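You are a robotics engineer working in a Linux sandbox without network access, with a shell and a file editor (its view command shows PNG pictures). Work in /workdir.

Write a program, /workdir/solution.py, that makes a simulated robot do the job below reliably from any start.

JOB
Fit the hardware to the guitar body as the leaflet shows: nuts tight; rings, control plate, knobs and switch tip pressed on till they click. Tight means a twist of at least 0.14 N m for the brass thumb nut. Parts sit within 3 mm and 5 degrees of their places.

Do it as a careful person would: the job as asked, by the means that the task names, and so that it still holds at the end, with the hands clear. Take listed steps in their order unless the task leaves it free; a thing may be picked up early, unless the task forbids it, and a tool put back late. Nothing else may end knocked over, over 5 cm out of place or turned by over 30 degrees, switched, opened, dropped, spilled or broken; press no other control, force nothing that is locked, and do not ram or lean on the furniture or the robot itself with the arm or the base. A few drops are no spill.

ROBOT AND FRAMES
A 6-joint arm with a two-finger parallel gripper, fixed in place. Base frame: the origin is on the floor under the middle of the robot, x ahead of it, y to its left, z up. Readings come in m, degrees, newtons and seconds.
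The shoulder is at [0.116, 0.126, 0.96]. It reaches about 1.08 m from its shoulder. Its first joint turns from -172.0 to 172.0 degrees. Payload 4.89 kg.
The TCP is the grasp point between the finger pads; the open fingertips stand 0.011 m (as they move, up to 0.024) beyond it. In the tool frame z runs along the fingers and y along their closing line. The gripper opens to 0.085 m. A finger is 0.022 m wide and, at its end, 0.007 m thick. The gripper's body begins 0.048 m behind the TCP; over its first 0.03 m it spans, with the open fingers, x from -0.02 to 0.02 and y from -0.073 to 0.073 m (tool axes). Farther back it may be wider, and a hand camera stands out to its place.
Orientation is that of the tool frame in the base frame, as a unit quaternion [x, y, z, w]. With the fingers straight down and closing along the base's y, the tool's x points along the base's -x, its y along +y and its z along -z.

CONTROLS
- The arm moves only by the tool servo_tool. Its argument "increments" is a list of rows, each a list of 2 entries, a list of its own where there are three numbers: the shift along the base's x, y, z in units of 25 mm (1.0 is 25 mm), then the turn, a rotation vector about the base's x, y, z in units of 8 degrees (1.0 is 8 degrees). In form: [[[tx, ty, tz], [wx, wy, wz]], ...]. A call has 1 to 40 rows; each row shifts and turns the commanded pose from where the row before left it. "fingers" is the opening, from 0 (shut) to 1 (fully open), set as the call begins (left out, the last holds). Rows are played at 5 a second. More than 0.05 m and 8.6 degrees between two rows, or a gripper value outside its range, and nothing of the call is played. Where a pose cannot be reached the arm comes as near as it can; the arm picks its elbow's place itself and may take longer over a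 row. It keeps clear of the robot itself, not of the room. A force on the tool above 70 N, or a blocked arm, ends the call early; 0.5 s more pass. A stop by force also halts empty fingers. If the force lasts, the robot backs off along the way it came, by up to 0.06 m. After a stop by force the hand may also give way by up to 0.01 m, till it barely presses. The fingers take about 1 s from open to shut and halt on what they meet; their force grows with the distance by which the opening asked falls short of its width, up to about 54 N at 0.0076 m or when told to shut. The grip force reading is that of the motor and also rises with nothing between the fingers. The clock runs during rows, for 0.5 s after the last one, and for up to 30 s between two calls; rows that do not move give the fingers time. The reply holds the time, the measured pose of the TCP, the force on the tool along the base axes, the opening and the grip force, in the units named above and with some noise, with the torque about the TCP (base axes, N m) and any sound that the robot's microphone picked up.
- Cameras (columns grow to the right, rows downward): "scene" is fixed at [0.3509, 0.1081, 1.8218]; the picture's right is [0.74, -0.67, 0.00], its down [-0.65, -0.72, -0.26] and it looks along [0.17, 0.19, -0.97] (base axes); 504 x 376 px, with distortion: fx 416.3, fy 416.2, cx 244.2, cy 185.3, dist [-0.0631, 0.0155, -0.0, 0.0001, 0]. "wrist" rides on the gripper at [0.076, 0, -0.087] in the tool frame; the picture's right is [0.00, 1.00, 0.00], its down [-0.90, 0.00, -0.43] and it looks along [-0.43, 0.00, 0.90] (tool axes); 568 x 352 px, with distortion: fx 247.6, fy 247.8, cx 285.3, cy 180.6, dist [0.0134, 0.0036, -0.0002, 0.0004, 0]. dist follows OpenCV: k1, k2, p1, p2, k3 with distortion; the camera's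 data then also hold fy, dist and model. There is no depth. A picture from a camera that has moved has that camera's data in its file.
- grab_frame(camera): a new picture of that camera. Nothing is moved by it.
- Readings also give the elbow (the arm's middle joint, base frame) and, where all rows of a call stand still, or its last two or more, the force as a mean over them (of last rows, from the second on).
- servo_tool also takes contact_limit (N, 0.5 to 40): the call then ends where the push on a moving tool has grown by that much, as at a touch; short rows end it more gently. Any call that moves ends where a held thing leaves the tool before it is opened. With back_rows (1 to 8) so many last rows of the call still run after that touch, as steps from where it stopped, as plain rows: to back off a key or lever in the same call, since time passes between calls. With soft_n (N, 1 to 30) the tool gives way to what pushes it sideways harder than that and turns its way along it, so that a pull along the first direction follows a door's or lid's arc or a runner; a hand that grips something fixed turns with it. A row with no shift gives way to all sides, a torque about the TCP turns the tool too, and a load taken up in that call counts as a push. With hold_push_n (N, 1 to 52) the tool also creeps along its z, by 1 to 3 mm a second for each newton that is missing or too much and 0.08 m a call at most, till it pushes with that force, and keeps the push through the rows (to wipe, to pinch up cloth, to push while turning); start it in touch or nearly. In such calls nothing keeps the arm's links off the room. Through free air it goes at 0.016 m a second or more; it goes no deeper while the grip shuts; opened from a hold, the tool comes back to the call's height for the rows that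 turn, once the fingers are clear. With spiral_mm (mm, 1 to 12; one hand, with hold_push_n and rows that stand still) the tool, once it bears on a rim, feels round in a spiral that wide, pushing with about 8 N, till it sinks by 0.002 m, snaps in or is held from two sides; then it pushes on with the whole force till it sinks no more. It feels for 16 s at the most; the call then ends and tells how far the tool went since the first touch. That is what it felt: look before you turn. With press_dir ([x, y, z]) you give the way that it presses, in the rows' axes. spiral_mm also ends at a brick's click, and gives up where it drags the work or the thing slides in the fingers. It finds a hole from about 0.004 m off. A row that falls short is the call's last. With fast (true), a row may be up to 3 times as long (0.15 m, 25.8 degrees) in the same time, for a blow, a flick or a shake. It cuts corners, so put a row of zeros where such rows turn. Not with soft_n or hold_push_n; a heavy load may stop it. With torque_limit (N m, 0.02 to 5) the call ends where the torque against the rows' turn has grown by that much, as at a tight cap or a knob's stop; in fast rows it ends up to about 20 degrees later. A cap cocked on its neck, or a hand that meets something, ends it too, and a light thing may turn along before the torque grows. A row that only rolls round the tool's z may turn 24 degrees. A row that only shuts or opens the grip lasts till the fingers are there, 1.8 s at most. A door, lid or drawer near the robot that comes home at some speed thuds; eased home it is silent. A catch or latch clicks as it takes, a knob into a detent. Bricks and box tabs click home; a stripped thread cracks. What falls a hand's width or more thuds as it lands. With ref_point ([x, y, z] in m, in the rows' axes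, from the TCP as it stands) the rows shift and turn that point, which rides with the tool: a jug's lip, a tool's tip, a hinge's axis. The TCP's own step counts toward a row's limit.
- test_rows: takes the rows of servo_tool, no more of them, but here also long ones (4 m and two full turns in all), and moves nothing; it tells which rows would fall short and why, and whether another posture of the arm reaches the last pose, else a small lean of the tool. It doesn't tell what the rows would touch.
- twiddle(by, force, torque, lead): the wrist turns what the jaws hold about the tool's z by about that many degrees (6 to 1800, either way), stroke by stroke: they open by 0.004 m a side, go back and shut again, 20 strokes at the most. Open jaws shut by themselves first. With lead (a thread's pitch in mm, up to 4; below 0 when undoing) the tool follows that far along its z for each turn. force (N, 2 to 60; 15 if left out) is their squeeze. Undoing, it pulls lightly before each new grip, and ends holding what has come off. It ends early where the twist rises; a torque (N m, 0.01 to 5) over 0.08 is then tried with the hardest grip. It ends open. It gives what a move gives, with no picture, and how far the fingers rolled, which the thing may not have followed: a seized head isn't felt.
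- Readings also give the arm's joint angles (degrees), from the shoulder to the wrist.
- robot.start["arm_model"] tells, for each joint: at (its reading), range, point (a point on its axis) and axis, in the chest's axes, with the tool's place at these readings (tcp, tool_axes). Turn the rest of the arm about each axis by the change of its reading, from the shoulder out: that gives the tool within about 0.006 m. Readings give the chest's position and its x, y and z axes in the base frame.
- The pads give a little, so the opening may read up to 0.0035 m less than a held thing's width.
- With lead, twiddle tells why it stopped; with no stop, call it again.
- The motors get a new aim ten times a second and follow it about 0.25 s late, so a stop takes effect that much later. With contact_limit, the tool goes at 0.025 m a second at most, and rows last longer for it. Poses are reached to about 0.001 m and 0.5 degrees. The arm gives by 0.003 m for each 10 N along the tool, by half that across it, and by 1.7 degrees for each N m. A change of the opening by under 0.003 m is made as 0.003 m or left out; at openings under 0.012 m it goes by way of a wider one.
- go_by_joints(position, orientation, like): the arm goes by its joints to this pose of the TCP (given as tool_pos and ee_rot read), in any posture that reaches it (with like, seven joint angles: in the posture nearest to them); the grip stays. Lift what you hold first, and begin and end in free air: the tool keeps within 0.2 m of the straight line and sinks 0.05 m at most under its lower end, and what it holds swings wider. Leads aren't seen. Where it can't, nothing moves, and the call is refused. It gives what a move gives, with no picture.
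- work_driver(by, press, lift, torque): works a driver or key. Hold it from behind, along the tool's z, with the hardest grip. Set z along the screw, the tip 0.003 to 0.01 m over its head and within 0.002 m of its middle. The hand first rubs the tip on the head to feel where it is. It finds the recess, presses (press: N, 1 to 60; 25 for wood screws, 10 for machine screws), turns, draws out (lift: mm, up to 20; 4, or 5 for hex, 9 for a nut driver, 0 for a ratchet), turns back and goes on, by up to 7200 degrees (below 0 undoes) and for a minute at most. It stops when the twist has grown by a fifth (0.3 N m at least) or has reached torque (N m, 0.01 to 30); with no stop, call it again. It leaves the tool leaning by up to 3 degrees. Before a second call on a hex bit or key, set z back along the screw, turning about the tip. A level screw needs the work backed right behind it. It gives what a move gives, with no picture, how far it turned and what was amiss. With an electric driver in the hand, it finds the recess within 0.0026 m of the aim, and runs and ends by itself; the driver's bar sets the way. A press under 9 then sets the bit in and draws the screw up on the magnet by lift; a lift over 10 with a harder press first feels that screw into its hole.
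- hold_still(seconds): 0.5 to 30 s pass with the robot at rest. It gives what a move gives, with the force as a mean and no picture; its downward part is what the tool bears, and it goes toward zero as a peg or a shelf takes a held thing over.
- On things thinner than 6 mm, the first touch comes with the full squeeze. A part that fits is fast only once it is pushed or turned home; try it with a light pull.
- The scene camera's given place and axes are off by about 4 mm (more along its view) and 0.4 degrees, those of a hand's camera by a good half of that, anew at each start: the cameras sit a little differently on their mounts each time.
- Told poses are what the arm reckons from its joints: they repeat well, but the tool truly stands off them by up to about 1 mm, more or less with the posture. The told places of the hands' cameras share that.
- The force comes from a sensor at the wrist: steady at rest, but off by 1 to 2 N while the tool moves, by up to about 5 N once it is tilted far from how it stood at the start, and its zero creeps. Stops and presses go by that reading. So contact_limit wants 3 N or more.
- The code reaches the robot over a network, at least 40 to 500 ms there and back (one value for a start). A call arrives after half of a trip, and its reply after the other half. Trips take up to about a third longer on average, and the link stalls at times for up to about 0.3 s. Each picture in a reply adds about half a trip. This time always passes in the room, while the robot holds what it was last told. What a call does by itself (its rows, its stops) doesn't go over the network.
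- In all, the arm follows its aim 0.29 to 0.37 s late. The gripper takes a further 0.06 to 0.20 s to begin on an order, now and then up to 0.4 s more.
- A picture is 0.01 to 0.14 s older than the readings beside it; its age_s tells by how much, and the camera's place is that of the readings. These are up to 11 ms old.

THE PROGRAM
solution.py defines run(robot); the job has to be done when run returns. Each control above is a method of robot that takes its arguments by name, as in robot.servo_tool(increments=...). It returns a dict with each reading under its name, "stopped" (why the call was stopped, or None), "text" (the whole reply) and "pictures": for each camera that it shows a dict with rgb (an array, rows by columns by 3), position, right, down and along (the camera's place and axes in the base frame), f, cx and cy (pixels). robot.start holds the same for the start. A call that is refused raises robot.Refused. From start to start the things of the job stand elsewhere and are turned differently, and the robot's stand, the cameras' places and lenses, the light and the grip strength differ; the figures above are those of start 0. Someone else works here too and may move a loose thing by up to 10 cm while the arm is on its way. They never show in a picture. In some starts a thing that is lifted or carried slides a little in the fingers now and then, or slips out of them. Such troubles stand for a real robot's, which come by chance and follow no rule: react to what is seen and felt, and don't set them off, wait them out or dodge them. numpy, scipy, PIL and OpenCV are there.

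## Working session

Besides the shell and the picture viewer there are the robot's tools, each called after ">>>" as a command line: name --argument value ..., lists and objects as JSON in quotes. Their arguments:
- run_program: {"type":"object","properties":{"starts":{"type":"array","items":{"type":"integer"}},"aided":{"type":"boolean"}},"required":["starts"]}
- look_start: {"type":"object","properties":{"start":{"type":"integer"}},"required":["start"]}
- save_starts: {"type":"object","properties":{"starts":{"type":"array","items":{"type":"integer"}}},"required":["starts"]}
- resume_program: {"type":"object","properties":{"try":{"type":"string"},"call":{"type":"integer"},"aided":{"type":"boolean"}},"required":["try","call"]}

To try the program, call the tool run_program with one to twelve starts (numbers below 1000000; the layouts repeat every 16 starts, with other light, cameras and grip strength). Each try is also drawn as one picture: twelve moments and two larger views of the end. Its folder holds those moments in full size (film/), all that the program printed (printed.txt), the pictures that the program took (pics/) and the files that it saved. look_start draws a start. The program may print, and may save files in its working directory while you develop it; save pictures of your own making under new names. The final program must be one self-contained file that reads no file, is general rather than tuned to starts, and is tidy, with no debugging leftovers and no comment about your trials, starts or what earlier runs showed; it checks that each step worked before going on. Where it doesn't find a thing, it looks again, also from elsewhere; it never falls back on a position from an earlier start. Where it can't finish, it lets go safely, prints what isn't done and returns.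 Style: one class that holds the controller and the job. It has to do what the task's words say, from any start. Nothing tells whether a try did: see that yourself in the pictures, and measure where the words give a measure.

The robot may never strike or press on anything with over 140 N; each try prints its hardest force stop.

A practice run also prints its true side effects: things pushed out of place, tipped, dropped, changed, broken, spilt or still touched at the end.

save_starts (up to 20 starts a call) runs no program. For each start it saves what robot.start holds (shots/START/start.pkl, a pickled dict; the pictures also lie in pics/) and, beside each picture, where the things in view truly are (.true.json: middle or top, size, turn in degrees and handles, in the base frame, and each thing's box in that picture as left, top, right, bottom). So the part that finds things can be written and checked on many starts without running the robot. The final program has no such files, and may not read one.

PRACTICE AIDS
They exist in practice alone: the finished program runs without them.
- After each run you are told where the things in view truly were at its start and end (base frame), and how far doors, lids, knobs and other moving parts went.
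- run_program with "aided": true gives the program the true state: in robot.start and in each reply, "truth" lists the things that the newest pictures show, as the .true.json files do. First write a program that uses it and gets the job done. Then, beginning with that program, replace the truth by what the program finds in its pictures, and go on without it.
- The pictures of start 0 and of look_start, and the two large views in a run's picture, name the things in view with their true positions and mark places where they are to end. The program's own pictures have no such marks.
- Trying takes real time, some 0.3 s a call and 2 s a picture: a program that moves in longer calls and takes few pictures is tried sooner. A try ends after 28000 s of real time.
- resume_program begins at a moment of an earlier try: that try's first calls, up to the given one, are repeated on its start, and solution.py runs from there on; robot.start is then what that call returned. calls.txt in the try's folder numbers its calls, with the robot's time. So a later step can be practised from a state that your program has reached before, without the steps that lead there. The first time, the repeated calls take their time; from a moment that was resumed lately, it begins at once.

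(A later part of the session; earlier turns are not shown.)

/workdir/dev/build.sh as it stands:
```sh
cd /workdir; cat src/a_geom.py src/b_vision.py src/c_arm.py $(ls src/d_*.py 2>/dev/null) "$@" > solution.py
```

```bash
cd /workdir && cat src/d_job.py; cat dev/x_debug.py; ls runs | tail -5; cat dev/brief.sh
```

```text
    # ---- fitting the parts

    def shift_guitar(self, T):
        """Take the guitar, with what is fitted to it, to lie at T."""
        for slot in self.slots:
            if slot.part:
                slot.part.pose = T @ inverse(self.guitar) @ slot.part.pose
        self.guitar = T

    def place_of(self, slot, height):
        """The pose of a part at a height over its place; the controls follow the plate as it was fitted."""
        T = self.guitar @ shift(z=height) @ slot.pose
        plate = self.slots[PLATE]
        if plate.done and slot.name in ("switch tip", "knob"):
            point = apply(plate.part.pose @ inverse(self.guitar @ shift(z=plate.seat) @ plate.pose), T[:3, 3])
            T[:2, 3] = point[:2]
        return T

    def has_guitar_moved(self):
        """Look for the guitar from above; if it lies where it did, the hand comes back to where it was."""
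        point, here = self.guitar[:3, 3], self.tool
        value, T = self.spot_guitar(self.overlook(point), point, 0.35, 4 * MM)
        if value < 0.2:
            raise RuntimeError("the guitar body is no longer in sight")
        if length(apply(T, GUITAR.rim) - apply(self.guitar, GUITAR.rim)).max() < 5 * MM:
            self.travel(here)
            return False
        self.shift_guitar(T)
        return True

    def sight_guitar(self, view):
        """Correct the guitar's place, and that of the plate on it, from a view near by; tells whether it is there."""
        load = [(self.held.shape, self.tool @ inverse(self.grasp))] if self.held else []
        others = load + [thing for thing in self.things() if thing[0] is not GUITAR]
        T = fit(GUITAR, self.guitar, [view], (2, 2, 0.1, 0.02, 0.02, 0.7), (4, 3, 2, 1.5, 1.2), others)
        if edge_match(GUITAR, T, [view], others) < 0.38:
            return not self.has_guitar_moved()
        self.shift_guitar(T)
        if self.slots[PLATE].done:
            plate = self.slots[PLATE].part
            plate.pose = fit(plate.shape, plate.pose, [view], (0.7, 0.7, 0.1, 0.02, 0.02, 0.5), (2, 1.5, 1.2),
                             load + self.things(but=plate))
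        return True

    def take_bearings(self, touched=False):
        """Look at the load and at the guitar under it; tells whether the guitar is where it was."""
        view = self.look()
        if not self.sight_load(view, touched):
            raise RuntimeError(f"the {self.held.name} has shifted in the fingers")
        return self.sight_guitar(view)

    def insert(self, slot, spin):
        """Bring the held part over its place, line it up and lower it in."""
        def tool_at(height):
            return self.place_of(slot, height) @ spin @ self.grasp

        for _ in range(3):
            self.travel(tool_at(max(slot.entry + 0.011, 0.026)))
            if self.take_bearings():
                break
        self.sounds, bias = "", np.zeros(3)
        for goes in range(6):
            self.go(tool_at(slot.entry + 5 * MM), step=0.015)
            if not self.take_bearings(goes > 0):
                raise RuntimeError("the guitar body has moved")
            if self.room(tool_at(slot.rest + 3 * MM)[None], self.width + 4 * MM, self.things())[0] < -MM:
                raise RuntimeError(f"the {slot.name} has shifted too far in the fingers")
            self.home_in(shift(*bias) @ tool_at(slot.entry + 2 * MM))
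            if not self.feed(tool_at(slot.rest)[2, 3]) and slot is self.slots[PLATE]:
                self.sight_load(self.look(), touched=True)
            off = self.tool[:3, 3] - tool_at(slot.rest)[:3, 3]
            lean = np.cross(rotation_between(tool_at(slot.rest), self.tool), Z)
            if off[2] < max(1.5 * MM, (slot.entry - slot.rest) / 2) and length(off[:2]) < 4.5 * MM and length(lean) < 2.5:
                slot.part = self.held
                return self.release()
            if slot.entry == 0 and length(lean) > 1.5:
                bias += unit(lean) * MM
            self.go(shift(z=slot.entry - slot.rest + 7 * MM - off[2]) @ self.tool, step=5 * MM)
        raise RuntimeError(f"the {slot.name} does not go in")

    def feed(self, height):
        """Lower the held part till the TCP is at this height, feeling round on a rim; tells whether it went freely."""
        self.play([self.STILL] * 3)
        self.tare = self.force
        freely = self.lower(shift(z=height - 2 * MM - self.tool[2, 3]) @ self.tool, MM, 6)
        if self.tool[2, 3] - height > 1.5 * MM:
            self.play([self.STILL] * 5, hold_push_n=12, spiral_mm=2, press_dir=[0, 0, -1])
        self.ease()
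        return freely

    def measure(self, slot, views, lowest, highest):
        """Whether the views show a slot's part in its place, between these heights; if so its pose is corrected."""
        part, others = slot.part, self.things(but=slot.part)
        shape, place = part.shape, self.place_of(slot, lowest)
        starts = [shift(z=rise) @ place for rise in np.linspace(0, highest - lowest, int((highest - lowest) / 0.003) + 1)]
        starts += [shift(z=5 * MM) @ place @ turn(X, tilt) for tilt in (-6, 6) if not shape.is_round]
        trials = [fit(shape, start, views, (1.5, 1.5, 2, 1.5, 1.5, 2), (4, 3, 2, 1.5, 1.2), others) for start in starts]
        value, T = best_of((score(shape, T, views, others), T) for T in trials)
        off = inverse(place) @ T
        skew = 0.0 if shape.is_round else yaw_of(off)
        if (value < 0.32 or length(off[:2, 3]) > 2.5 * MM or abs(skew) > 4 or angle(off[:3, 2], Z) > 4.5
                or not -2 * MM < off[2, 3] < highest - lowest + 2 * MM):
            return False
        part.pose = place @ shift(*off[:3, 3]) @ turn(Z, skew)
        return True

    def inspect(self, slot, lowest, highest):
        """Look whether a slot's part lies in its place, between these heights; in doubt from two more sides."""
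        centre = apply(self.place_of(slot, lowest), slot.part.shape.centre) + 6 * MM * Z
        for bearings, slant in (((45, 135), 35), ((0, 180), 20)):
            views = [self.aim(centre, 0.165, self.slanted(bearing, slant), but=slot.part) for bearing in bearings]
            if self.sight_guitar(views[-1]) and self.measure(slot, views, lowest, highest):
                return True
        return False

    def from_above(self, slot, height, opening):
        """Bring the fingertips, pointing straight down, to 8 mm over a height on a slot's part."""
        part = slot.part
        grip = shift(z=height + finger_reach(opening)) @ turn(Y, 180) @ turn(Z, 90)
        poses = np.array([part.pose @ turn(Z, spin) @ grip for spin in (ANY_TURN if part.shape.is_round else HALF_TURNS)])
        rolls = abs(self.posture(poses).roll - self.posture(self.tool).roll)
        _, k, _ = self.easiest(poses, 0.02 * rolls, opening, self.things(but=part))
        if k is None:
            raise RuntimeError(f"no room for the hand over the {slot.name}")
        self.travel(shift(z=part.shape.high[2] - height + 8 * MM) @ poses[k], opening)
        self.home_in(shift(z=part.shape.high[2] - height + 4 * MM) @ poses[k], 0.5 * MM)
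        self.set_fingers(opening)
        self.tare = self.force
        return poses[k]

    def press(self, slot):
        """Press a part home with the fingertips, harder and harder till it clicks."""
        touch = self.from_above(slot, *slot.press)
        home = touch[2, 3] + self.place_of(slot, slot.seat)[2, 3] - slot.part.pose[2, 3]
        self.lower(shift(z=home - 2 * MM - self.tool[2, 3]) @ self.tool, 2 * MM, 5)
        clicked, self.sounds = "snap" in self.sounds, ""
        for force in (25, 40, 52):
            self.play([self.STILL] * 10, hold_push_n=force)
            self.play([self.STILL] * 2)
            is_down = self.tool[2, 3] - home < 0.5 * MM
            if "snap" in self.sounds or clicked and is_down:
                break
        self.ease()
        self.go(self.raised(self.tool, self.tool[2, 3] + 0.03), step=0.01)
        if "snap" not in self.sounds and not is_down:
            slot.part = None
            raise RuntimeError(f"the {slot.name} did not click home")

    def tighten(self, slot):
        """Screw a nut down till it is tight."""
        opening = 2 * slot.part.shape.high[0] + 8 * MM
        grip = self.from_above(slot, 3.5 * MM, opening)
        if not self.lower(grip, 2 * MM, 6):
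            raise RuntimeError("the fingers met something beside the nut")
        self.home_in(grip, MM, 0.6 * MM, 3 * MM * Z)
        for _ in range(5):
            stop = self.read(self.robot.twiddle(by=1800, force=15, torque=self.NUT_TORQUE, lead=1.0))["stopped"]
            if stop:
                break
        self.set_fingers(opening)
        self.go(self.raised(self.tool, self.tool[2, 3] + 0.03), step=0.01)
        if "torque asked for" not in str(stop):
            raise RuntimeError("the nut did not come tight")
        if not self.inspect(slot, slot.seat, slot.seat):
            raise RuntimeError("the nut is not down on the tailpiece")

    def bring(self, slot):
        """One go at getting a part into its slot. It may only be set down for a better grasp,
        and one that fell from the fingers right over the slot may be in it already."""
        part = min((p for p in self.loose() if p.name == slot.name),
                   key=lambda p: -1.0 if p.pose is None else length(p.pose[:2, 3] - self.arm.base[:2]) - p.staged)
        place = self.place_of(slot, slot.rest)
        if part.pose is None and length(part.seen[:2] - place[:2, 3]) < 0.02:
            slot.part, part.pose = part, place
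            return
        views = self.locate(part)
        targets = np.array([place @ turn(Z, spin) for spin in part.shape.spins])
        plan = direct = self.plan(part, targets, np.zeros(len(targets)), -slot.rest, 27 if part.shape.is_round else 40)
        if direct is None or (direct.steep or direct.shallow) and not (part.staged and part.pose[2, 2] > 0.9):
            plan = self.plan_regrasp(part) or direct
        if plan is None or part.misses > 2:
            part.staged, part.misses = False, 0
            return self.shove(part)
        part.misses += 1
        self.pick(part, plan, views)
        part.staged, part.misses = False, 0
        if plan is direct:
            self.insert(slot, inverse(place) @ plan.target)
        else:
            self.set_down(plan.target)

    def fill(self, slot):
        """One go at a slot, from wherever it has got to; tells whether it is done."""
        if not slot.part:
            self.bring(slot)
        if not slot.part:
            return False
        if not self.inspect(slot, slot.seat, max(slot.rest, (slot.rest + slot.entry) / 2 * (slot.press is not None))):
            slot.part = None
            raise RuntimeError(f"the {slot.name} is not in its place")
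        if slot.press is not None:
            self.press(slot)
        elif slot.name == "nut":
            self.tighten(slot)
        slot.part.pose[2, 3] = self.place_of(slot, slot.seat)[2, 3]
        slot.done = True
        return True

    def review(self):
        """Look the finished work over; a part that does not show in its place counts as not done."""
        views = [self.aim(self.on_guitar(x, y, 0.01), 0.19, self.slanted(bearing, 30))
                 for x, y in ((0.02, 0), (-0.08, -0.04)) for bearing in (45, 135)]
        self.sight_guitar(views[-1])
        for slot in self.slots:
            slot.done = self.measure(slot, views, slot.seat, slot.seat) or self.inspect(slot, slot.seat, slot.seat)
        return True

    # ---- the job

    def recover(self):
        """After a step that failed: empty the hand safely and lift it clear."""
        part = self.held
        if self.has_lost_load():
            part.seen = apply(self.tool @ inverse(self.grasp), part.shape.centre)
            part.pose, part.staged, self.held = None, False, None
        if not self.held:
            self.set_fingers(self.opening + 8 * MM)
            return self.go(self.raised(self.tool, self.tool[2, 3] + 0.03), step=0.01)
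        self.go(self.raised(self.tool, self.tool[2, 3] + 0.02), step=8 * MM)
        part.pose = self.tool @ inverse(self.grasp)
        for up in sorted((Z, X, -X, Y, -Y, -Z), key=lambda up: -up @ (part.pose[2, :3] + 0.8 * Z)):
            targets, costs = self.free_places(part, resting(part.shape, up))
            k = self.easiest(targets @ self.grasp, costs, self.width + 6 * MM, self.things())[1] if len(costs) else None
            if k is not None:
                return self.set_down(targets[k])
        self.lower(shift(z=self.table - self.tool[2, 3]) @ self.tool, 4 * MM, 4)
        self.release()

    def attempt(self, step, *arguments):
        """Run a step; returns what it tells, or None after trouble."""
        try:
            return bool(step(*arguments))
        except Exception as trouble:
            print(f"Trouble: {trouble}")
            return None

    def persist(self, goes, step, *arguments):
        """Repeat a step till it tells that it is done, making the hand safe after any trouble."""
        for _ in range(goes):
            outcome = self.attempt(step, *arguments)
            if outcome:
                return True
            if outcome is None and all(self.attempt(self.recover) is None for _ in range(3)):
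                break
        return False

    def do(self):
        """Fit the parts in their order, stopping at one that can't be fitted, and end with the hand clear."""
        if self.persist(2, self.survey) and all(self.persist(14, self.fill, slot) for slot in self.slots):
            self.persist(2, self.review)
        self.attempt(self.go, self.raised(self.tool, self.table + 0.25))
        missing = [slot.name for slot in self.slots if not slot.done]
        print(f"Not done: {', '.join(missing)}" if missing else "All the hardware is fitted.")


def run(robot):
    GuitarJob(robot).do()


# ================= development only =================
import time, pickle, traceback
def _r(v, k=1): return np.round(np.asarray(v, float), k).tolist()
def _rel(A, B):
    D = inverse(A) @ B
    return _r(np.r_[D[:3, 3] * 1000, Rotation.from_matrix(D[:3, :3]).as_rotvec(degrees=True)])
_LOG = open("log.txt", "w")
_SCORES = []; _EDGES = []
_score = score; _edge = edge_match
def score(*a):
    v = _score(*a); _SCORES.append(v); return v
def edge_match(*a):
    v = _edge(*a); _EDGES.append(v); return v
_RAW = [None]; _make_view = make_view
def make_view(p):
    _RAW[0] = np.ascontiguousarray(p["rgb"]); return _make_view(p)
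class Debug(GuitarJob):
    calls = 0; views = []; npic = 0
    def log(self, *a, loud=False):
        print("[%d t%.0f]" % (self.calls, self.reply["t"]), *a, file=_LOG, flush=True)
        if loud: print("[%d]" % self.calls, *a)
    def body(self, T): return _r(apply(inverse(self.guitar), T[:3, 3]) * 1000) if self.guitar is not None else _r(T[:3, 3], 3)
    def read(self, reply):
        r = super().read(reply)
        if reply is not self.robot.start: self.calls += 1
        extra = {k: v for k, v in reply.items() if k not in ('t','tool_pos','ee_rot','force','moment','grip_width','gripper_force','joint angles','elbow','chest position','chest axes','stopped','text','pictures','truth','mean force','stops so far','arm_model',"joints allow a turn about the tool's z of") and not k.startswith('stopped in')}
        if extra or reply.get("stopped") and "changed by as much" not in reply["stopped"]: self.log("   reply", str(reply.get("stopped"))[:110], extra, "tcp", self.body(self.tool) if hasattr(self, "guitar") else "", "w%.1f" % (self.opening * 1e3), "F", _r(self.force))
        return r
    def look(self):
        v = super().look(); self.calls += 1
        self.views.append(dict(call=self.calls, jpg=cv2.imencode(".jpg", _RAW[0], [cv2.IMWRITE_JPEG_QUALITY, 97, cv2.IMWRITE_JPEG_SAMPLING_FACTOR, cv2.IMWRITE_JPEG_SAMPLING_FACTOR_444])[1], cam=(v.told, v.focal, v.middle, v.lens), why=[f.name for f in traceback.extract_stack()[-5:-1]], pose=v.pose, tool=self.tool, opening=self.opening, tone=self.tone, things=self.named(), held=self.held and (self.held.name, self.tool @ inverse(self.grasp))))
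        return v
    def named(self):
        return [(p.name, p.pose) for p in self.parts if p.pose is not None and p is not self.held] + [("guitar", self.guitar)] + [("mat", T) for _, T in self.mats] + [("leaflet", T) for _, T in self.leaflet[:1]]
    def where(self, p): return None if p.pose is None else "%s %s t%d" % (p.name[:6], _r(apply(p.pose, p.shape.centre), 3), angle(p.pose[:3, 2], Z))
    def calibrate(self):
        v = super().calibrate(); self.log("calibrated", _r(self.guitar[:3, 3], 4), "%.1f" % yaw_of(self.guitar), "score %.2f" % _SCORES[-1], "mount", _rel(np.eye(4), self.mount.pose)); return v
    def place_camera(self, views):
        c = self.camera.copy(); super().place_camera(views)
        self.log("camera", _r(c[:3, 3] * 1e3), "->", _r(self.camera[:3, 3] * 1e3), "offsets", [_r((v.told @ inverse(self.camera) - v.reading)[:3, 3] * 1e3) for v in views])
    def feel_top(self):
        h = super().feel_top(); self.log('felt', '%.1f' % ((h - self.guitar[2, 3]) * 1e3), _r(self.guitar[2, 3], 4), _rel(np.eye(4), self.mount.pose)); return h
    def survey(self):
        super().survey(); self.log("survey missing", [p.name for p in self.parts if p.pose is None]); return True
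    def look_closely(self, part, bearing):
        v, T, views = super().look_closely(part, bearing)
        self.log("   close", part.name, "%.2f" % v, None if T is None else "%s t%d" % (_r(apply(T, part.shape.centre), 3), angle(T[:3, 2], Z)), len(views)); return v, T, views
    def candidates(self, shape, maps, views, count):
        c = super().candidates(shape, maps, views, count)
        if maps.cell > 0.0012: self.log("   cand", [n for n in SHAPES if SHAPES[n] is shape][0], ["%.2f %s t%d" % (v, _r(apply(T, shape.centre), 3), angle(T[:3, 2], Z)) for v, T in c[:count + 1]])
        return c
    def hunt(self, part, n):
        self.log("HUNT", part.name, n, loud=True); super().hunt(part, n)
    def pick(self, part, plan, views):
        self.log("pick", self.where(part), "c%.0f w%.0f+%.0f tilt %.0f/%.0f" % (plan.cost, plan.width * 1e3, (plan.opening - plan.width) * 1e3, angle(plan.take[:3, 2], -Z), angle((plan.target @ plan.grasp)[:3, 2], -Z)), "tip", _r(apply(plan.grasp, finger_reach(plan.width) * Z) * 1e3), "shallow" * int(plan.shallow))
        P, n = part.pose, len(_EDGES)
        try: super().pick(part, plan, views)
        finally: self.log("   picked w%.1f" % (self.opening * 1e3), "edges", _r(_EDGES[n:], 2), "moved", _rel(P, part.pose)[:3], "off", _rel(plan.grasp, self.grasp) if self.held else "")
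    def shove(self, part):
        self.log("SHOVE", self.where(part), loud=True); super().shove(part)
    def sight_load(self, view, touched=False):
        G, n = self.grasp, len(_EDGES); v = super().sight_load(view, touched)
        c = self.held.shape.centre
        self.log("   inhand", _r((apply(inverse(self.grasp), c) - apply(inverse(G), c)) * 1e3), _rel(np.eye(4), inverse(self.grasp) @ G)[3:], _r(_EDGES[n:n + 11], 2), "w%.1f" % (self.opening * 1e3), "d", _r(self.offset * 1e3), "" if v else "FAR %.2f" % max(_EDGES[n:])); return v
    def sight_guitar(self, view):
        g, n = self.guitar, len(_EDGES); ok = super().sight_guitar(view)
        self.log("   guitar", _rel(g, self.guitar), _r(_EDGES[n:], 2), loud=not ok or len(_EDGES) > n + 1); return ok
    def home_in(self, goal, *a):
        n = self.calls; super().home_in(goal, *a)
        if self.calls > n + 6 or length(self.force - self.tare) > 2.5: self.log("   home_in", self.calls - n, _r((self.tool[:3, 3] - goal[:3, 3]) * 1e3), "F", _r(self.force - self.tare))
    slot = SLOTS[0]
    def off(self):
        return _rel(self.guitar @ self.slot.pose, self.tool @ inverse(self.grasp))[:5] if self.held else self.body(self.tool)
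    def lower(self, goal, step, limit):
        a = self.off(); ok = super().lower(goal, step, limit)
        self.log("   lower", a, "->", self.off(), "free" if ok else "touch", "F", _r(self.force - self.tare)); return ok
    def play(self, rows, **o):
        ok = super().play(rows, **o)
        if "hold_push_n" in o: self.log("   push", o, self.off(), "F", _r(self.force - self.tare))
        return ok
    def set_down(self, target):
        self.log("set_down", self.body(target), _r(target[2, :3], 0)); super().set_down(target)
    def insert(self, slot, spin):
        self.log("insert", slot.name); super().insert(slot, spin)
    def measure(self, slot, views, lo, hi):
        ok = super().measure(slot, views, lo, hi)
        self.log("inspect", slot.name, ok, "%.2f" % _BEST[0][0], _rel(self.place_of(slot, 0), _BEST[0][1]), loud=not ok); return ok
    def fill(self, slot):
        self.slot = slot; self.log("==== fill", slot.name); t0 = time.process_time()
        try: r = super().fill(slot)
        except RuntimeError as e: self.log("TROUBLE", e); raise
        self.log("done" if slot.done else "staged", self.sounds, "cpu %.0f" % (time.process_time() - t0)); return r
_BEST = [None]; _best_of = best_of
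def best_of(t):
    _BEST[0] = _best_of(t); return _BEST[0]
def run(robot):
    job = Debug(robot)
    try: job.do()
    except Exception:
        job.log("\n".join(l[:150] for l in traceback.format_exc().splitlines() if "~~" not in l and "^^" not in l)[-700:], loud=True)
    finally:
        pickle.dump(job.views, open("views.pkl", "wb")); job.log("end t%.0f cpu %.0f" % (job.reply["t"], time.process_time()), loud=True)
035_start15
035_start9
036_start9
037_start15
037_start9
#!/bin/bash
# unusual lines of a run's log
for r in "$@"; do echo "--- $r"; grep -E "TROUBLE|HUNT|set_down|spiral|False|shallow|slipped|Error|end t|thud|crack|force" runs/$r/log.txt | grep -v "the tool went" | cut -c1-190; 
grep -E "   close " runs/$r/log.txt | awk '{for(i=1;i<=NF;i++) if ($i ~ /^-?[0-9]\.[0-9][0-9]$/ && $i<0.45) {print; break}}' | cut -c1-120; done
```

```bash
cd /workdir && bash dev/build.sh dev/x_debug.py && python3 -c "import solution"
```

```text
(no output)
```

>>> run_program --starts '[22,24,20,26,27,19]'

```text
start 22: the program ran to its end; ended at 1543 s after 549 calls; force stops 0; side effects: none; picture: runs/038_start22/film.png
truly, at the start (base frame, m): guitar body middle [0.696, 0.406, 0.773], turned -41.0 degrees; maple pickup middle [0.964, 0.274, 0.762], turned 3.0 degrees; walnut pickup middle [1.02, 0.201, 0.762], turned -51.0 degrees; bridge middle [0.412, 0.687, 0.747], turned -68.0 degrees; tailpiece middle [0.536, 0.67, 0.755], turned -45.0 degrees; pickup ring middle [0.869, 0.181, 0.753], turned -51.0 degrees; pickup ring middle [0.947, 0.137, 0.753], turned -74.0 degrees; brass thumb nut middle [0.556, 0.617, 0.755], turned -45.0 degrees; brass thumb nut middle [0.494, 0.79, 0.746], turned -86.0 degrees; control plate middle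 [0.456, 0.582, 0.764], turned -132.0 degrees; wooden knob middle [0.393, 0.513, 0.748], turned 113.0 degrees; wooden knob middle [0.376, 0.597, 0.757], turned 124.0 degrees; switch tip middle [0.597, 0.635, 0.755], turned 171.0 degrees; hardware board middle [0.488, 0.622, 0.744], turned -45.0 degrees
truly, at the end (base frame, m): guitar body middle [0.696, 0.406, 0.773], turned -41.0 degrees; maple pickup middle [0.745, 0.366, 0.781], turned -41.0 degrees; walnut pickup middle [0.69, 0.414, 0.781], turned 139.0 degrees; bridge middle [0.65, 0.448, 0.791], turned 139.0 degrees; tailpiece middle [0.614, 0.48, 0.788], turned -41.0 degrees; pickup ring middle [0.689, 0.414, 0.785], turned -41.0 degrees; pickup ring middle [0.745, 0.365, 0.785], turned -41.0 degrees; brass thumb nut middle [0.587, 0.449, 0.8], turned -65.0 degrees; brass thumb nut middle [0.641, 0.511, 0.8], turned -109.0 degrees; control plate middle [0.584, 0.379, 0.784], turned -41.0 degrees; wooden knob middle [0.557, 0.402, 0.793], turned 102.0 degrees; wooden knob middle [0.584, 0.379, 0.793], turned 86.0 degrees; switch tip middle [0.611, 0.355, 0.794], turned -48.0 degrees; hardware board middle [0.488, 0.622, 0.744], turned -45.0 degrees; guitar leaflet middle [0.929, 0.626, 0.873], turned -40.0 degrees
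All the hardware is fitted.
[549] end t1543 cpu 139

start 24: the program ran to its end; ended at 1672 s after 571 calls; force stops 0; side effects: none; picture: runs/038_start24/film.png
truly, at the start (base frame, m): guitar body middle [0.721, 0.488, 0.773], turned -45.0 degrees; maple pickup middle [0.951, 0.336, 0.762], turned -45.0 degrees; walnut pickup middle [1.066, 0.264, 0.76], turned -171.0 degrees; bridge middle [0.359, 0.71, 0.747], turned 114.0 degrees; tailpiece middle [0.523, 0.7, 0.755], turned 40.0 degrees; pickup ring middle [0.859, 0.244, 0.753], turned -45.0 degrees; pickup ring middle [0.916, 0.187, 0.753], turned -45.0 degrees; brass thumb nut middle [0.529, 0.605, 0.746], turned -22.0 degrees; brass thumb nut middle [0.503, 0.84, 0.746], turned -84.0 degrees; control plate middle [0.47, 0.675, 0.764], turned -45.0 degrees; wooden knob middle [0.393, 0.586, 0.748], turned -131.0 degrees; wooden knob middle [0.536, 0.774, 0.757], turned -123.0 degrees; switch tip middle [0.377, 0.648, 0.755], turned -103.0 degrees
truly, at the end (base frame, m): guitar body middle [0.72, 0.487, 0.773], turned -45.0 degrees; maple pickup middle [0.767, 0.444, 0.781], turned -45.0 degrees; walnut pickup middle [0.714, 0.496, 0.781], turned 135.0 degrees; bridge middle [0.678, 0.532, 0.791], turned 135.0 degrees; tailpiece middle [0.643, 0.566, 0.788], turned 135.0 degrees; pickup ring middle [0.714, 0.495, 0.785], turned 136.0 degrees; pickup ring middle [0.767, 0.443, 0.785], turned 136.0 degrees; brass thumb nut middle [0.614, 0.536, 0.8], turned 38.0 degrees; brass thumb nut middle [0.672, 0.594, 0.8], turned -78.0 degrees; control plate middle [0.607, 0.466, 0.784], turned -44.0 degrees; wooden knob middle [0.581, 0.491, 0.793], turned -155.0 degrees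; wooden knob middle [0.607, 0.466, 0.793], turned -150.0 degrees; switch tip middle [0.633, 0.441, 0.794], turned -67.0 degrees; hardware board middle [0.488, 0.693, 0.744], turned -45.0 degrees; guitar leaflet middle [0.929, 0.7, 0.873], turned -47.0 degrees
[30] HUNT bridge 0
All the hardware is fitted.
[571] end t1672 cpu 171

start 20: the program ran to its end; ended at 1519 s after 550 calls; force stops 0; side effects: none; picture: runs/038_start20/film.png
truly, at the start (base frame, m): guitar body middle [0.562, 0.471, 0.773], turned -47.0 degrees; maple pickup middle [0.774, 0.301, 0.762], turned -45.0 degrees; walnut pickup middle [0.862, 0.2, 0.76], turned -144.0 degrees; bridge middle [0.284, 0.751, 0.755], turned -12.0 degrees; tailpiece middle [0.359, 0.706, 0.755], turned -45.0 degrees; pickup ring middle [0.664, 0.223, 0.753], turned 27.0 degrees; pickup ring middle [0.787, 0.165, 0.753], turned 47.0 degrees; brass thumb nut middle [0.369, 0.583, 0.749], turned -140.0 degrees; brass thumb nut middle [0.454, 0.757, 0.746], turned 41.0 degrees; control plate middle [0.293, 0.64, 0.764], turned -45.0 degrees; wooden knob middle [0.192, 0.595, 0.757], turned 83.0 degrees; wooden knob middle [0.155, 0.647, 0.749], turned -132.0 degrees; switch tip middle [0.319, 0.534, 0.746], turned 104.0 degrees; hardware board middle [0.311, 0.658, 0.744], turned -45.0 degrees
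truly, at the end (base frame, m): guitar body middle [0.562, 0.471, 0.773], turned -47.0 degrees; maple pickup middle [0.607, 0.424, 0.781], turned -47.0 degrees; walnut pickup middle [0.556, 0.479, 0.781], turned 133.0 degrees; bridge middle [0.521, 0.517, 0.791], turned -47.0 degrees; tailpiece middle [0.488, 0.552, 0.788], turned -47.0 degrees; pickup ring middle [0.556, 0.479, 0.785], turned 133.0 degrees; pickup ring middle [0.607, 0.425, 0.785], turned 133.0 degrees; brass thumb nut middle [0.458, 0.524, 0.8], turned 161.0 degrees; brass thumb nut middle [0.518, 0.58, 0.8], turned 22.0 degrees; control plate middle [0.448, 0.454, 0.784], turned -47.0 degrees; wooden knob middle [0.423, 0.481, 0.793], turned 65.0 degrees; wooden knob middle [0.448, 0.454, 0.793], turned 155.0 degrees; switch tip middle [0.472, 0.428, 0.794], turned -46.0 degrees; hardware board middle [0.311, 0.658, 0.744], turned -45.0 degrees; guitar leaflet middle [0.752, 0.655, 0.873], turned -42.0 degrees
All the hardware is fitted.
[550] end t1518 cpu 168

start 26: the program ran to its end; ended at 1760 s after 571 calls; force stops 0; side effects: none; picture: runs/038_start26/film.png
truly, at the start (base frame, m): guitar body middle [0.685, 0.453, 0.773], turned -45.0 degrees; maple pickup middle [0.928, 0.298, 0.762], turned 50.0 degrees; walnut pickup middle [0.873, 0.074, 0.762], turned -135.0 degrees; bridge middle [0.452, 0.757, 0.756], turned -99.0 degrees; tailpiece middle [0.5, 0.706, 0.755], turned -45.0 degrees; pickup ring middle [0.805, 0.218, 0.753], turned 149.0 degrees; pickup ring middle [0.921, 0.166, 0.753], turned -142.0 degrees; brass thumb nut middle [0.531, 0.596, 0.746], turned -111.0 degrees; brass thumb nut middle [0.493, 0.82, 0.749], turned -42.0 degrees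; control plate middle [0.435, 0.64, 0.764], turned -45.0 degrees; wooden knob middle [0.31, 0.596, 0.748], turned -109.0 degrees; wooden knob middle [0.377, 0.572, 0.757], turned 55.0 degrees; switch tip middle [0.416, 0.531, 0.755], turned 114.0 degrees
truly, at the end (base frame, m): guitar body middle [0.685, 0.453, 0.773], turned -45.0 degrees; maple pickup middle [0.732, 0.409, 0.781], turned 135.0 degrees; walnut pickup middle [0.679, 0.461, 0.781], turned 135.0 degrees; bridge middle [0.642, 0.498, 0.791], turned -45.0 degrees; tailpiece middle [0.608, 0.531, 0.788], turned -45.0 degrees; pickup ring middle [0.679, 0.461, 0.785], turned -45.0 degrees; pickup ring middle [0.731, 0.408, 0.785], turned -44.0 degrees; brass thumb nut middle [0.579, 0.502, 0.8], turned -56.0 degrees; brass thumb nut middle [0.637, 0.56, 0.8], turned 81.0 degrees; control plate middle [0.572, 0.432, 0.784], turned -45.0 degrees; wooden knob middle [0.546, 0.458, 0.793], turned -128.0 degrees; wooden knob middle [0.572, 0.432, 0.793], turned 37.0 degrees; switch tip middle [0.597, 0.407, 0.794], turned -82.0 degrees; hardware board middle [0.452, 0.658, 0.744], turned -45.0 degrees; guitar leaflet middle [0.885, 0.669, 0.873], turned -43.0 degrees
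All the hardware is fitted.
[571] end t1759 cpu 145

start 27: the program ran to its end; ended at 1574 s after 549 calls; force stops 0; side effects: none; picture: runs/038_start27/film.png
truly, at the start (base frame, m): guitar body middle [0.685, 0.452, 0.773], turned -45.0 degrees; maple pickup middle [0.935, 0.3, 0.762], turned 110.0 degrees; walnut pickup middle [1.002, 0.206, 0.76], turned -67.0 degrees; bridge middle [0.472, 0.74, 0.756], turned -45.0 degrees; tailpiece middle [0.539, 0.6, 0.746], turned 143.0 degrees; pickup ring middle [0.835, 0.206, 0.753], turned -38.0 degrees; pickup ring middle [0.901, 0.148, 0.753], turned -66.0 degrees; brass thumb nut middle [0.502, 0.632, 0.755], turned 0.0 degrees; brass thumb nut middle [0.509, 0.837, 0.746], turned -4.0 degrees; control plate middle [0.435, 0.64, 0.764], turned -45.0 degrees; wooden knob middle [0.393, 0.544, 0.757], turned -121.0 degrees; wooden knob middle [0.406, 0.742, 0.748], turned -158.0 degrees; switch tip middle [0.558, 0.683, 0.755], turned -19.0 degrees
truly, at the end (base frame, m): guitar body middle [0.685, 0.452, 0.773], turned -45.0 degrees; maple pickup middle [0.732, 0.408, 0.781], turned 135.0 degrees; walnut pickup middle [0.679, 0.46, 0.781], turned 135.0 degrees; bridge middle [0.642, 0.497, 0.791], turned -45.0 degrees; tailpiece middle [0.608, 0.53, 0.788], turned 135.0 degrees; pickup ring middle [0.679, 0.46, 0.785], turned 135.0 degrees; pickup ring middle [0.732, 0.408, 0.785], turned -44.0 degrees; brass thumb nut middle [0.579, 0.502, 0.8], turned -33.0 degrees; brass thumb nut middle [0.637, 0.56, 0.8], turned 113.0 degrees; control plate middle [0.572, 0.432, 0.784], turned -45.0 degrees; wooden knob middle [0.546, 0.457, 0.793], turned -127.0 degrees; wooden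 knob middle [0.572, 0.432, 0.793], turned 118.0 degrees; switch tip middle [0.597, 0.406, 0.794], turned -84.0 degrees; hardware board middle [0.453, 0.658, 0.744], turned -45.0 degrees; guitar leaflet middle [0.888, 0.656, 0.873], turned -44.0 degrees
[489] HUNT knob 0
All the hardware is fitted.
[549] end t1574 cpu 169

start 19: the program ran to its end; ended at 1332 s after 523 calls; force stops 0; side effects: none; picture: runs/038_start19/film.png
truly, at the start (base frame, m): guitar body middle [0.665, 0.501, 0.773], turned -45.0 degrees; maple pickup middle [0.866, 0.345, 0.762], turned 62.0 degrees; walnut pickup middle [0.94, 0.204, 0.762], turned -116.0 degrees; bridge middle [0.394, 0.792, 0.756], turned -39.0 degrees; tailpiece middle [0.45, 0.747, 0.755], turned -45.0 degrees; pickup ring middle [0.784, 0.237, 0.753], turned 150.0 degrees; pickup ring middle [0.85, 0.17, 0.753], turned 53.0 degrees; brass thumb nut middle [0.494, 0.641, 0.746], turned 115.0 degrees; brass thumb nut middle [0.542, 0.831, 0.746], turned -46.0 degrees; control plate middle [0.399, 0.645, 0.764], turned -57.0 degrees; wooden knob middle [0.499, 0.73, 0.757], turned -167.0 degrees; wooden knob middle [0.385, 0.542, 0.748], turned -99.0 degrees; switch tip middle [0.328, 0.601, 0.755], turned 117.0 degrees
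truly, at the end (base frame, m): guitar body middle [0.665, 0.501, 0.773], turned -45.0 degrees; maple pickup middle [0.712, 0.458, 0.781], turned -45.0 degrees; walnut pickup middle [0.659, 0.51, 0.781], turned -45.0 degrees; bridge middle [0.622, 0.546, 0.791], turned -45.0 degrees; tailpiece middle [0.588, 0.578, 0.788], turned -45.0 degrees; pickup ring middle [0.659, 0.509, 0.785], turned -45.0 degrees; pickup ring middle [0.712, 0.457, 0.785], turned 136.0 degrees; brass thumb nut middle [0.559, 0.55, 0.8], turned 90.0 degrees; brass thumb nut middle [0.617, 0.608, 0.8], turned 0.0 degrees; control plate middle [0.552, 0.48, 0.784], turned -45.0 degrees; wooden knob middle [0.552, 0.48, 0.793], turned 170.0 degrees; wooden knob middle [0.526, 0.505, 0.793], turned -172.0 degrees; switch tip middle [0.578, 0.455, 0.794], turned -173.0 degrees; guitar leaflet middle [0.851, 0.686, 0.873], turned -43.0 degrees; hardware board middle [0.402, 0.699, 0.744], turned -45.0 degrees
Trouble: the tailpiece has slipped out of the fingers
[196] HUNT tailpiece 0
All the hardware is fitted.
[523] end t1332 cpu 118
```

```bash
cd /workdir && bash dev/brief.sh 038_start22 038_start24 038_start20 038_start26 038_start27 038_start19; cat runs/038_start19/printed.txt | tail -5
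```

```text
--- 038_start22
[53 t167]    push {'hold_push_n': 12, 'spiral_mm': 2, 'press_dir': [0, 0, -1]} [-0.6, -0.1, -11.1, -0.1, -0.2] F [-0.9, -0.4, 7.6]
[218 t530] set_down [-355.5, 58.0, -23.7] [1.0, 0.0, 1.0]
[411 t1252] set_down [28.0, -86.0, -0.0] [0.0, 0.0, 1.0]
[549 t1543] end t1543 cpu 139
--- 038_start24
[30 t66] HUNT bridge 0
[249 t647] set_down [-306.2, -109.9, -23.7] [1.0, 0.0, 1.0]
[349 t1034]    push {'hold_push_n': 12, 'spiral_mm': 2, 'press_dir': [0, 0, -1]} [-0.6, -1.8, 22.9, 0.4, -0.2] F [-0.6, -0.4, 6.5]
[358 t1063]    push {'hold_push_n': 12, 'spiral_mm': 2, 'press_dir': [0, 0, -1]} [-0.5, -0.1, 22.4, 0.3, -0.4] F [-0.3, -0.9, 8.2]
[438 t1391] set_down [76.0, -86.0, 0.0] [0.0, 0.0, 1.0]
[571 t1672] end t1672 cpu 171
--- 038_start20
[245 t562] set_down [-148.0, -90.0, 0.0] [0.0, 0.0, 1.0]
[393 t1189] set_down [-244.6, -122.0, -24.9] [-1.0, 0.0, 0.0]
[414 t1240] set_down [76.0, -86.0, 0.0] [0.0, 0.0, 1.0]
[550 t1518] end t1518 cpu 168
[505 t1423]    close knob 0.41 [0.154, 0.646, 0.749] t89 3
--- 038_start26
[298 t919] set_down [-328.7, 14.7, -21.7] [-1.0, 0.0, 0.0]
[319 t983] set_down [-92.0, -118.0, 0.0] [0.0, 0.0, 1.0]
[430 t1426] set_down [28.0, -86.0, -0.0] [0.0, 0.0, 1.0]
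[571 t1759] end t1759 cpu 145
--- 038_start27
[82 t241]    push {'hold_push_n': 12, 'spiral_mm': 2, 'press_dir': [0, 0, -1]} [0.3, 0.4, -7.7, -0.2, -0.7] F [0.6, -1.2, 8.5]
[395 t1250] set_down [28.0, -86.0, -0.0] [0.0, 0.0, 1.0]
[489 t1444] HUNT knob 0
[549 t1574] end t1574 cpu 169
[221 t533]    close bridge 0.35 [0.472, 0.741, 0.756] t0 2
[225 t550]    close bridge 0.38 [0.472, 0.741, 0.756] t0 2
[261 t638]    close nut 0.36 [0.503, 0.633, 0.756] t0 2
[301 t873]    close nut 0.36 [0.509, 0.838, 0.747] t0 2
[489 t1444]    close knob 0.07 [0.408, 0.741, 0.748] t0 2
--- 038_start19
[194 t409] TROUBLE the tailpiece has slipped out of the fingers
[196 t413] HUNT tailpiece 0
[523 t1332] end t1332 cpu 118
Trouble: the tailpiece has slipped out of the fingers
[196] HUNT tailpiece 0
All the hardware is fitted.
[523] end t1332 cpu 118
```

```bash
cd /workdir; ls runs/038_start19 runs/038_start19/film | head -40
```

```text
runs/038_start19:
calls.txt
film
film.png
log.txt
pics
printed.txt
solution.py
views.pkl

runs/038_start19/film:
00_0s.png
01_39s.png
02_107s.png
03_154s.png
04_198s.png
05_282s.png
06_353s.png
07_495s.png
08_650s.png
09_996s.png
10_1163s.png
11_1332s.png
```

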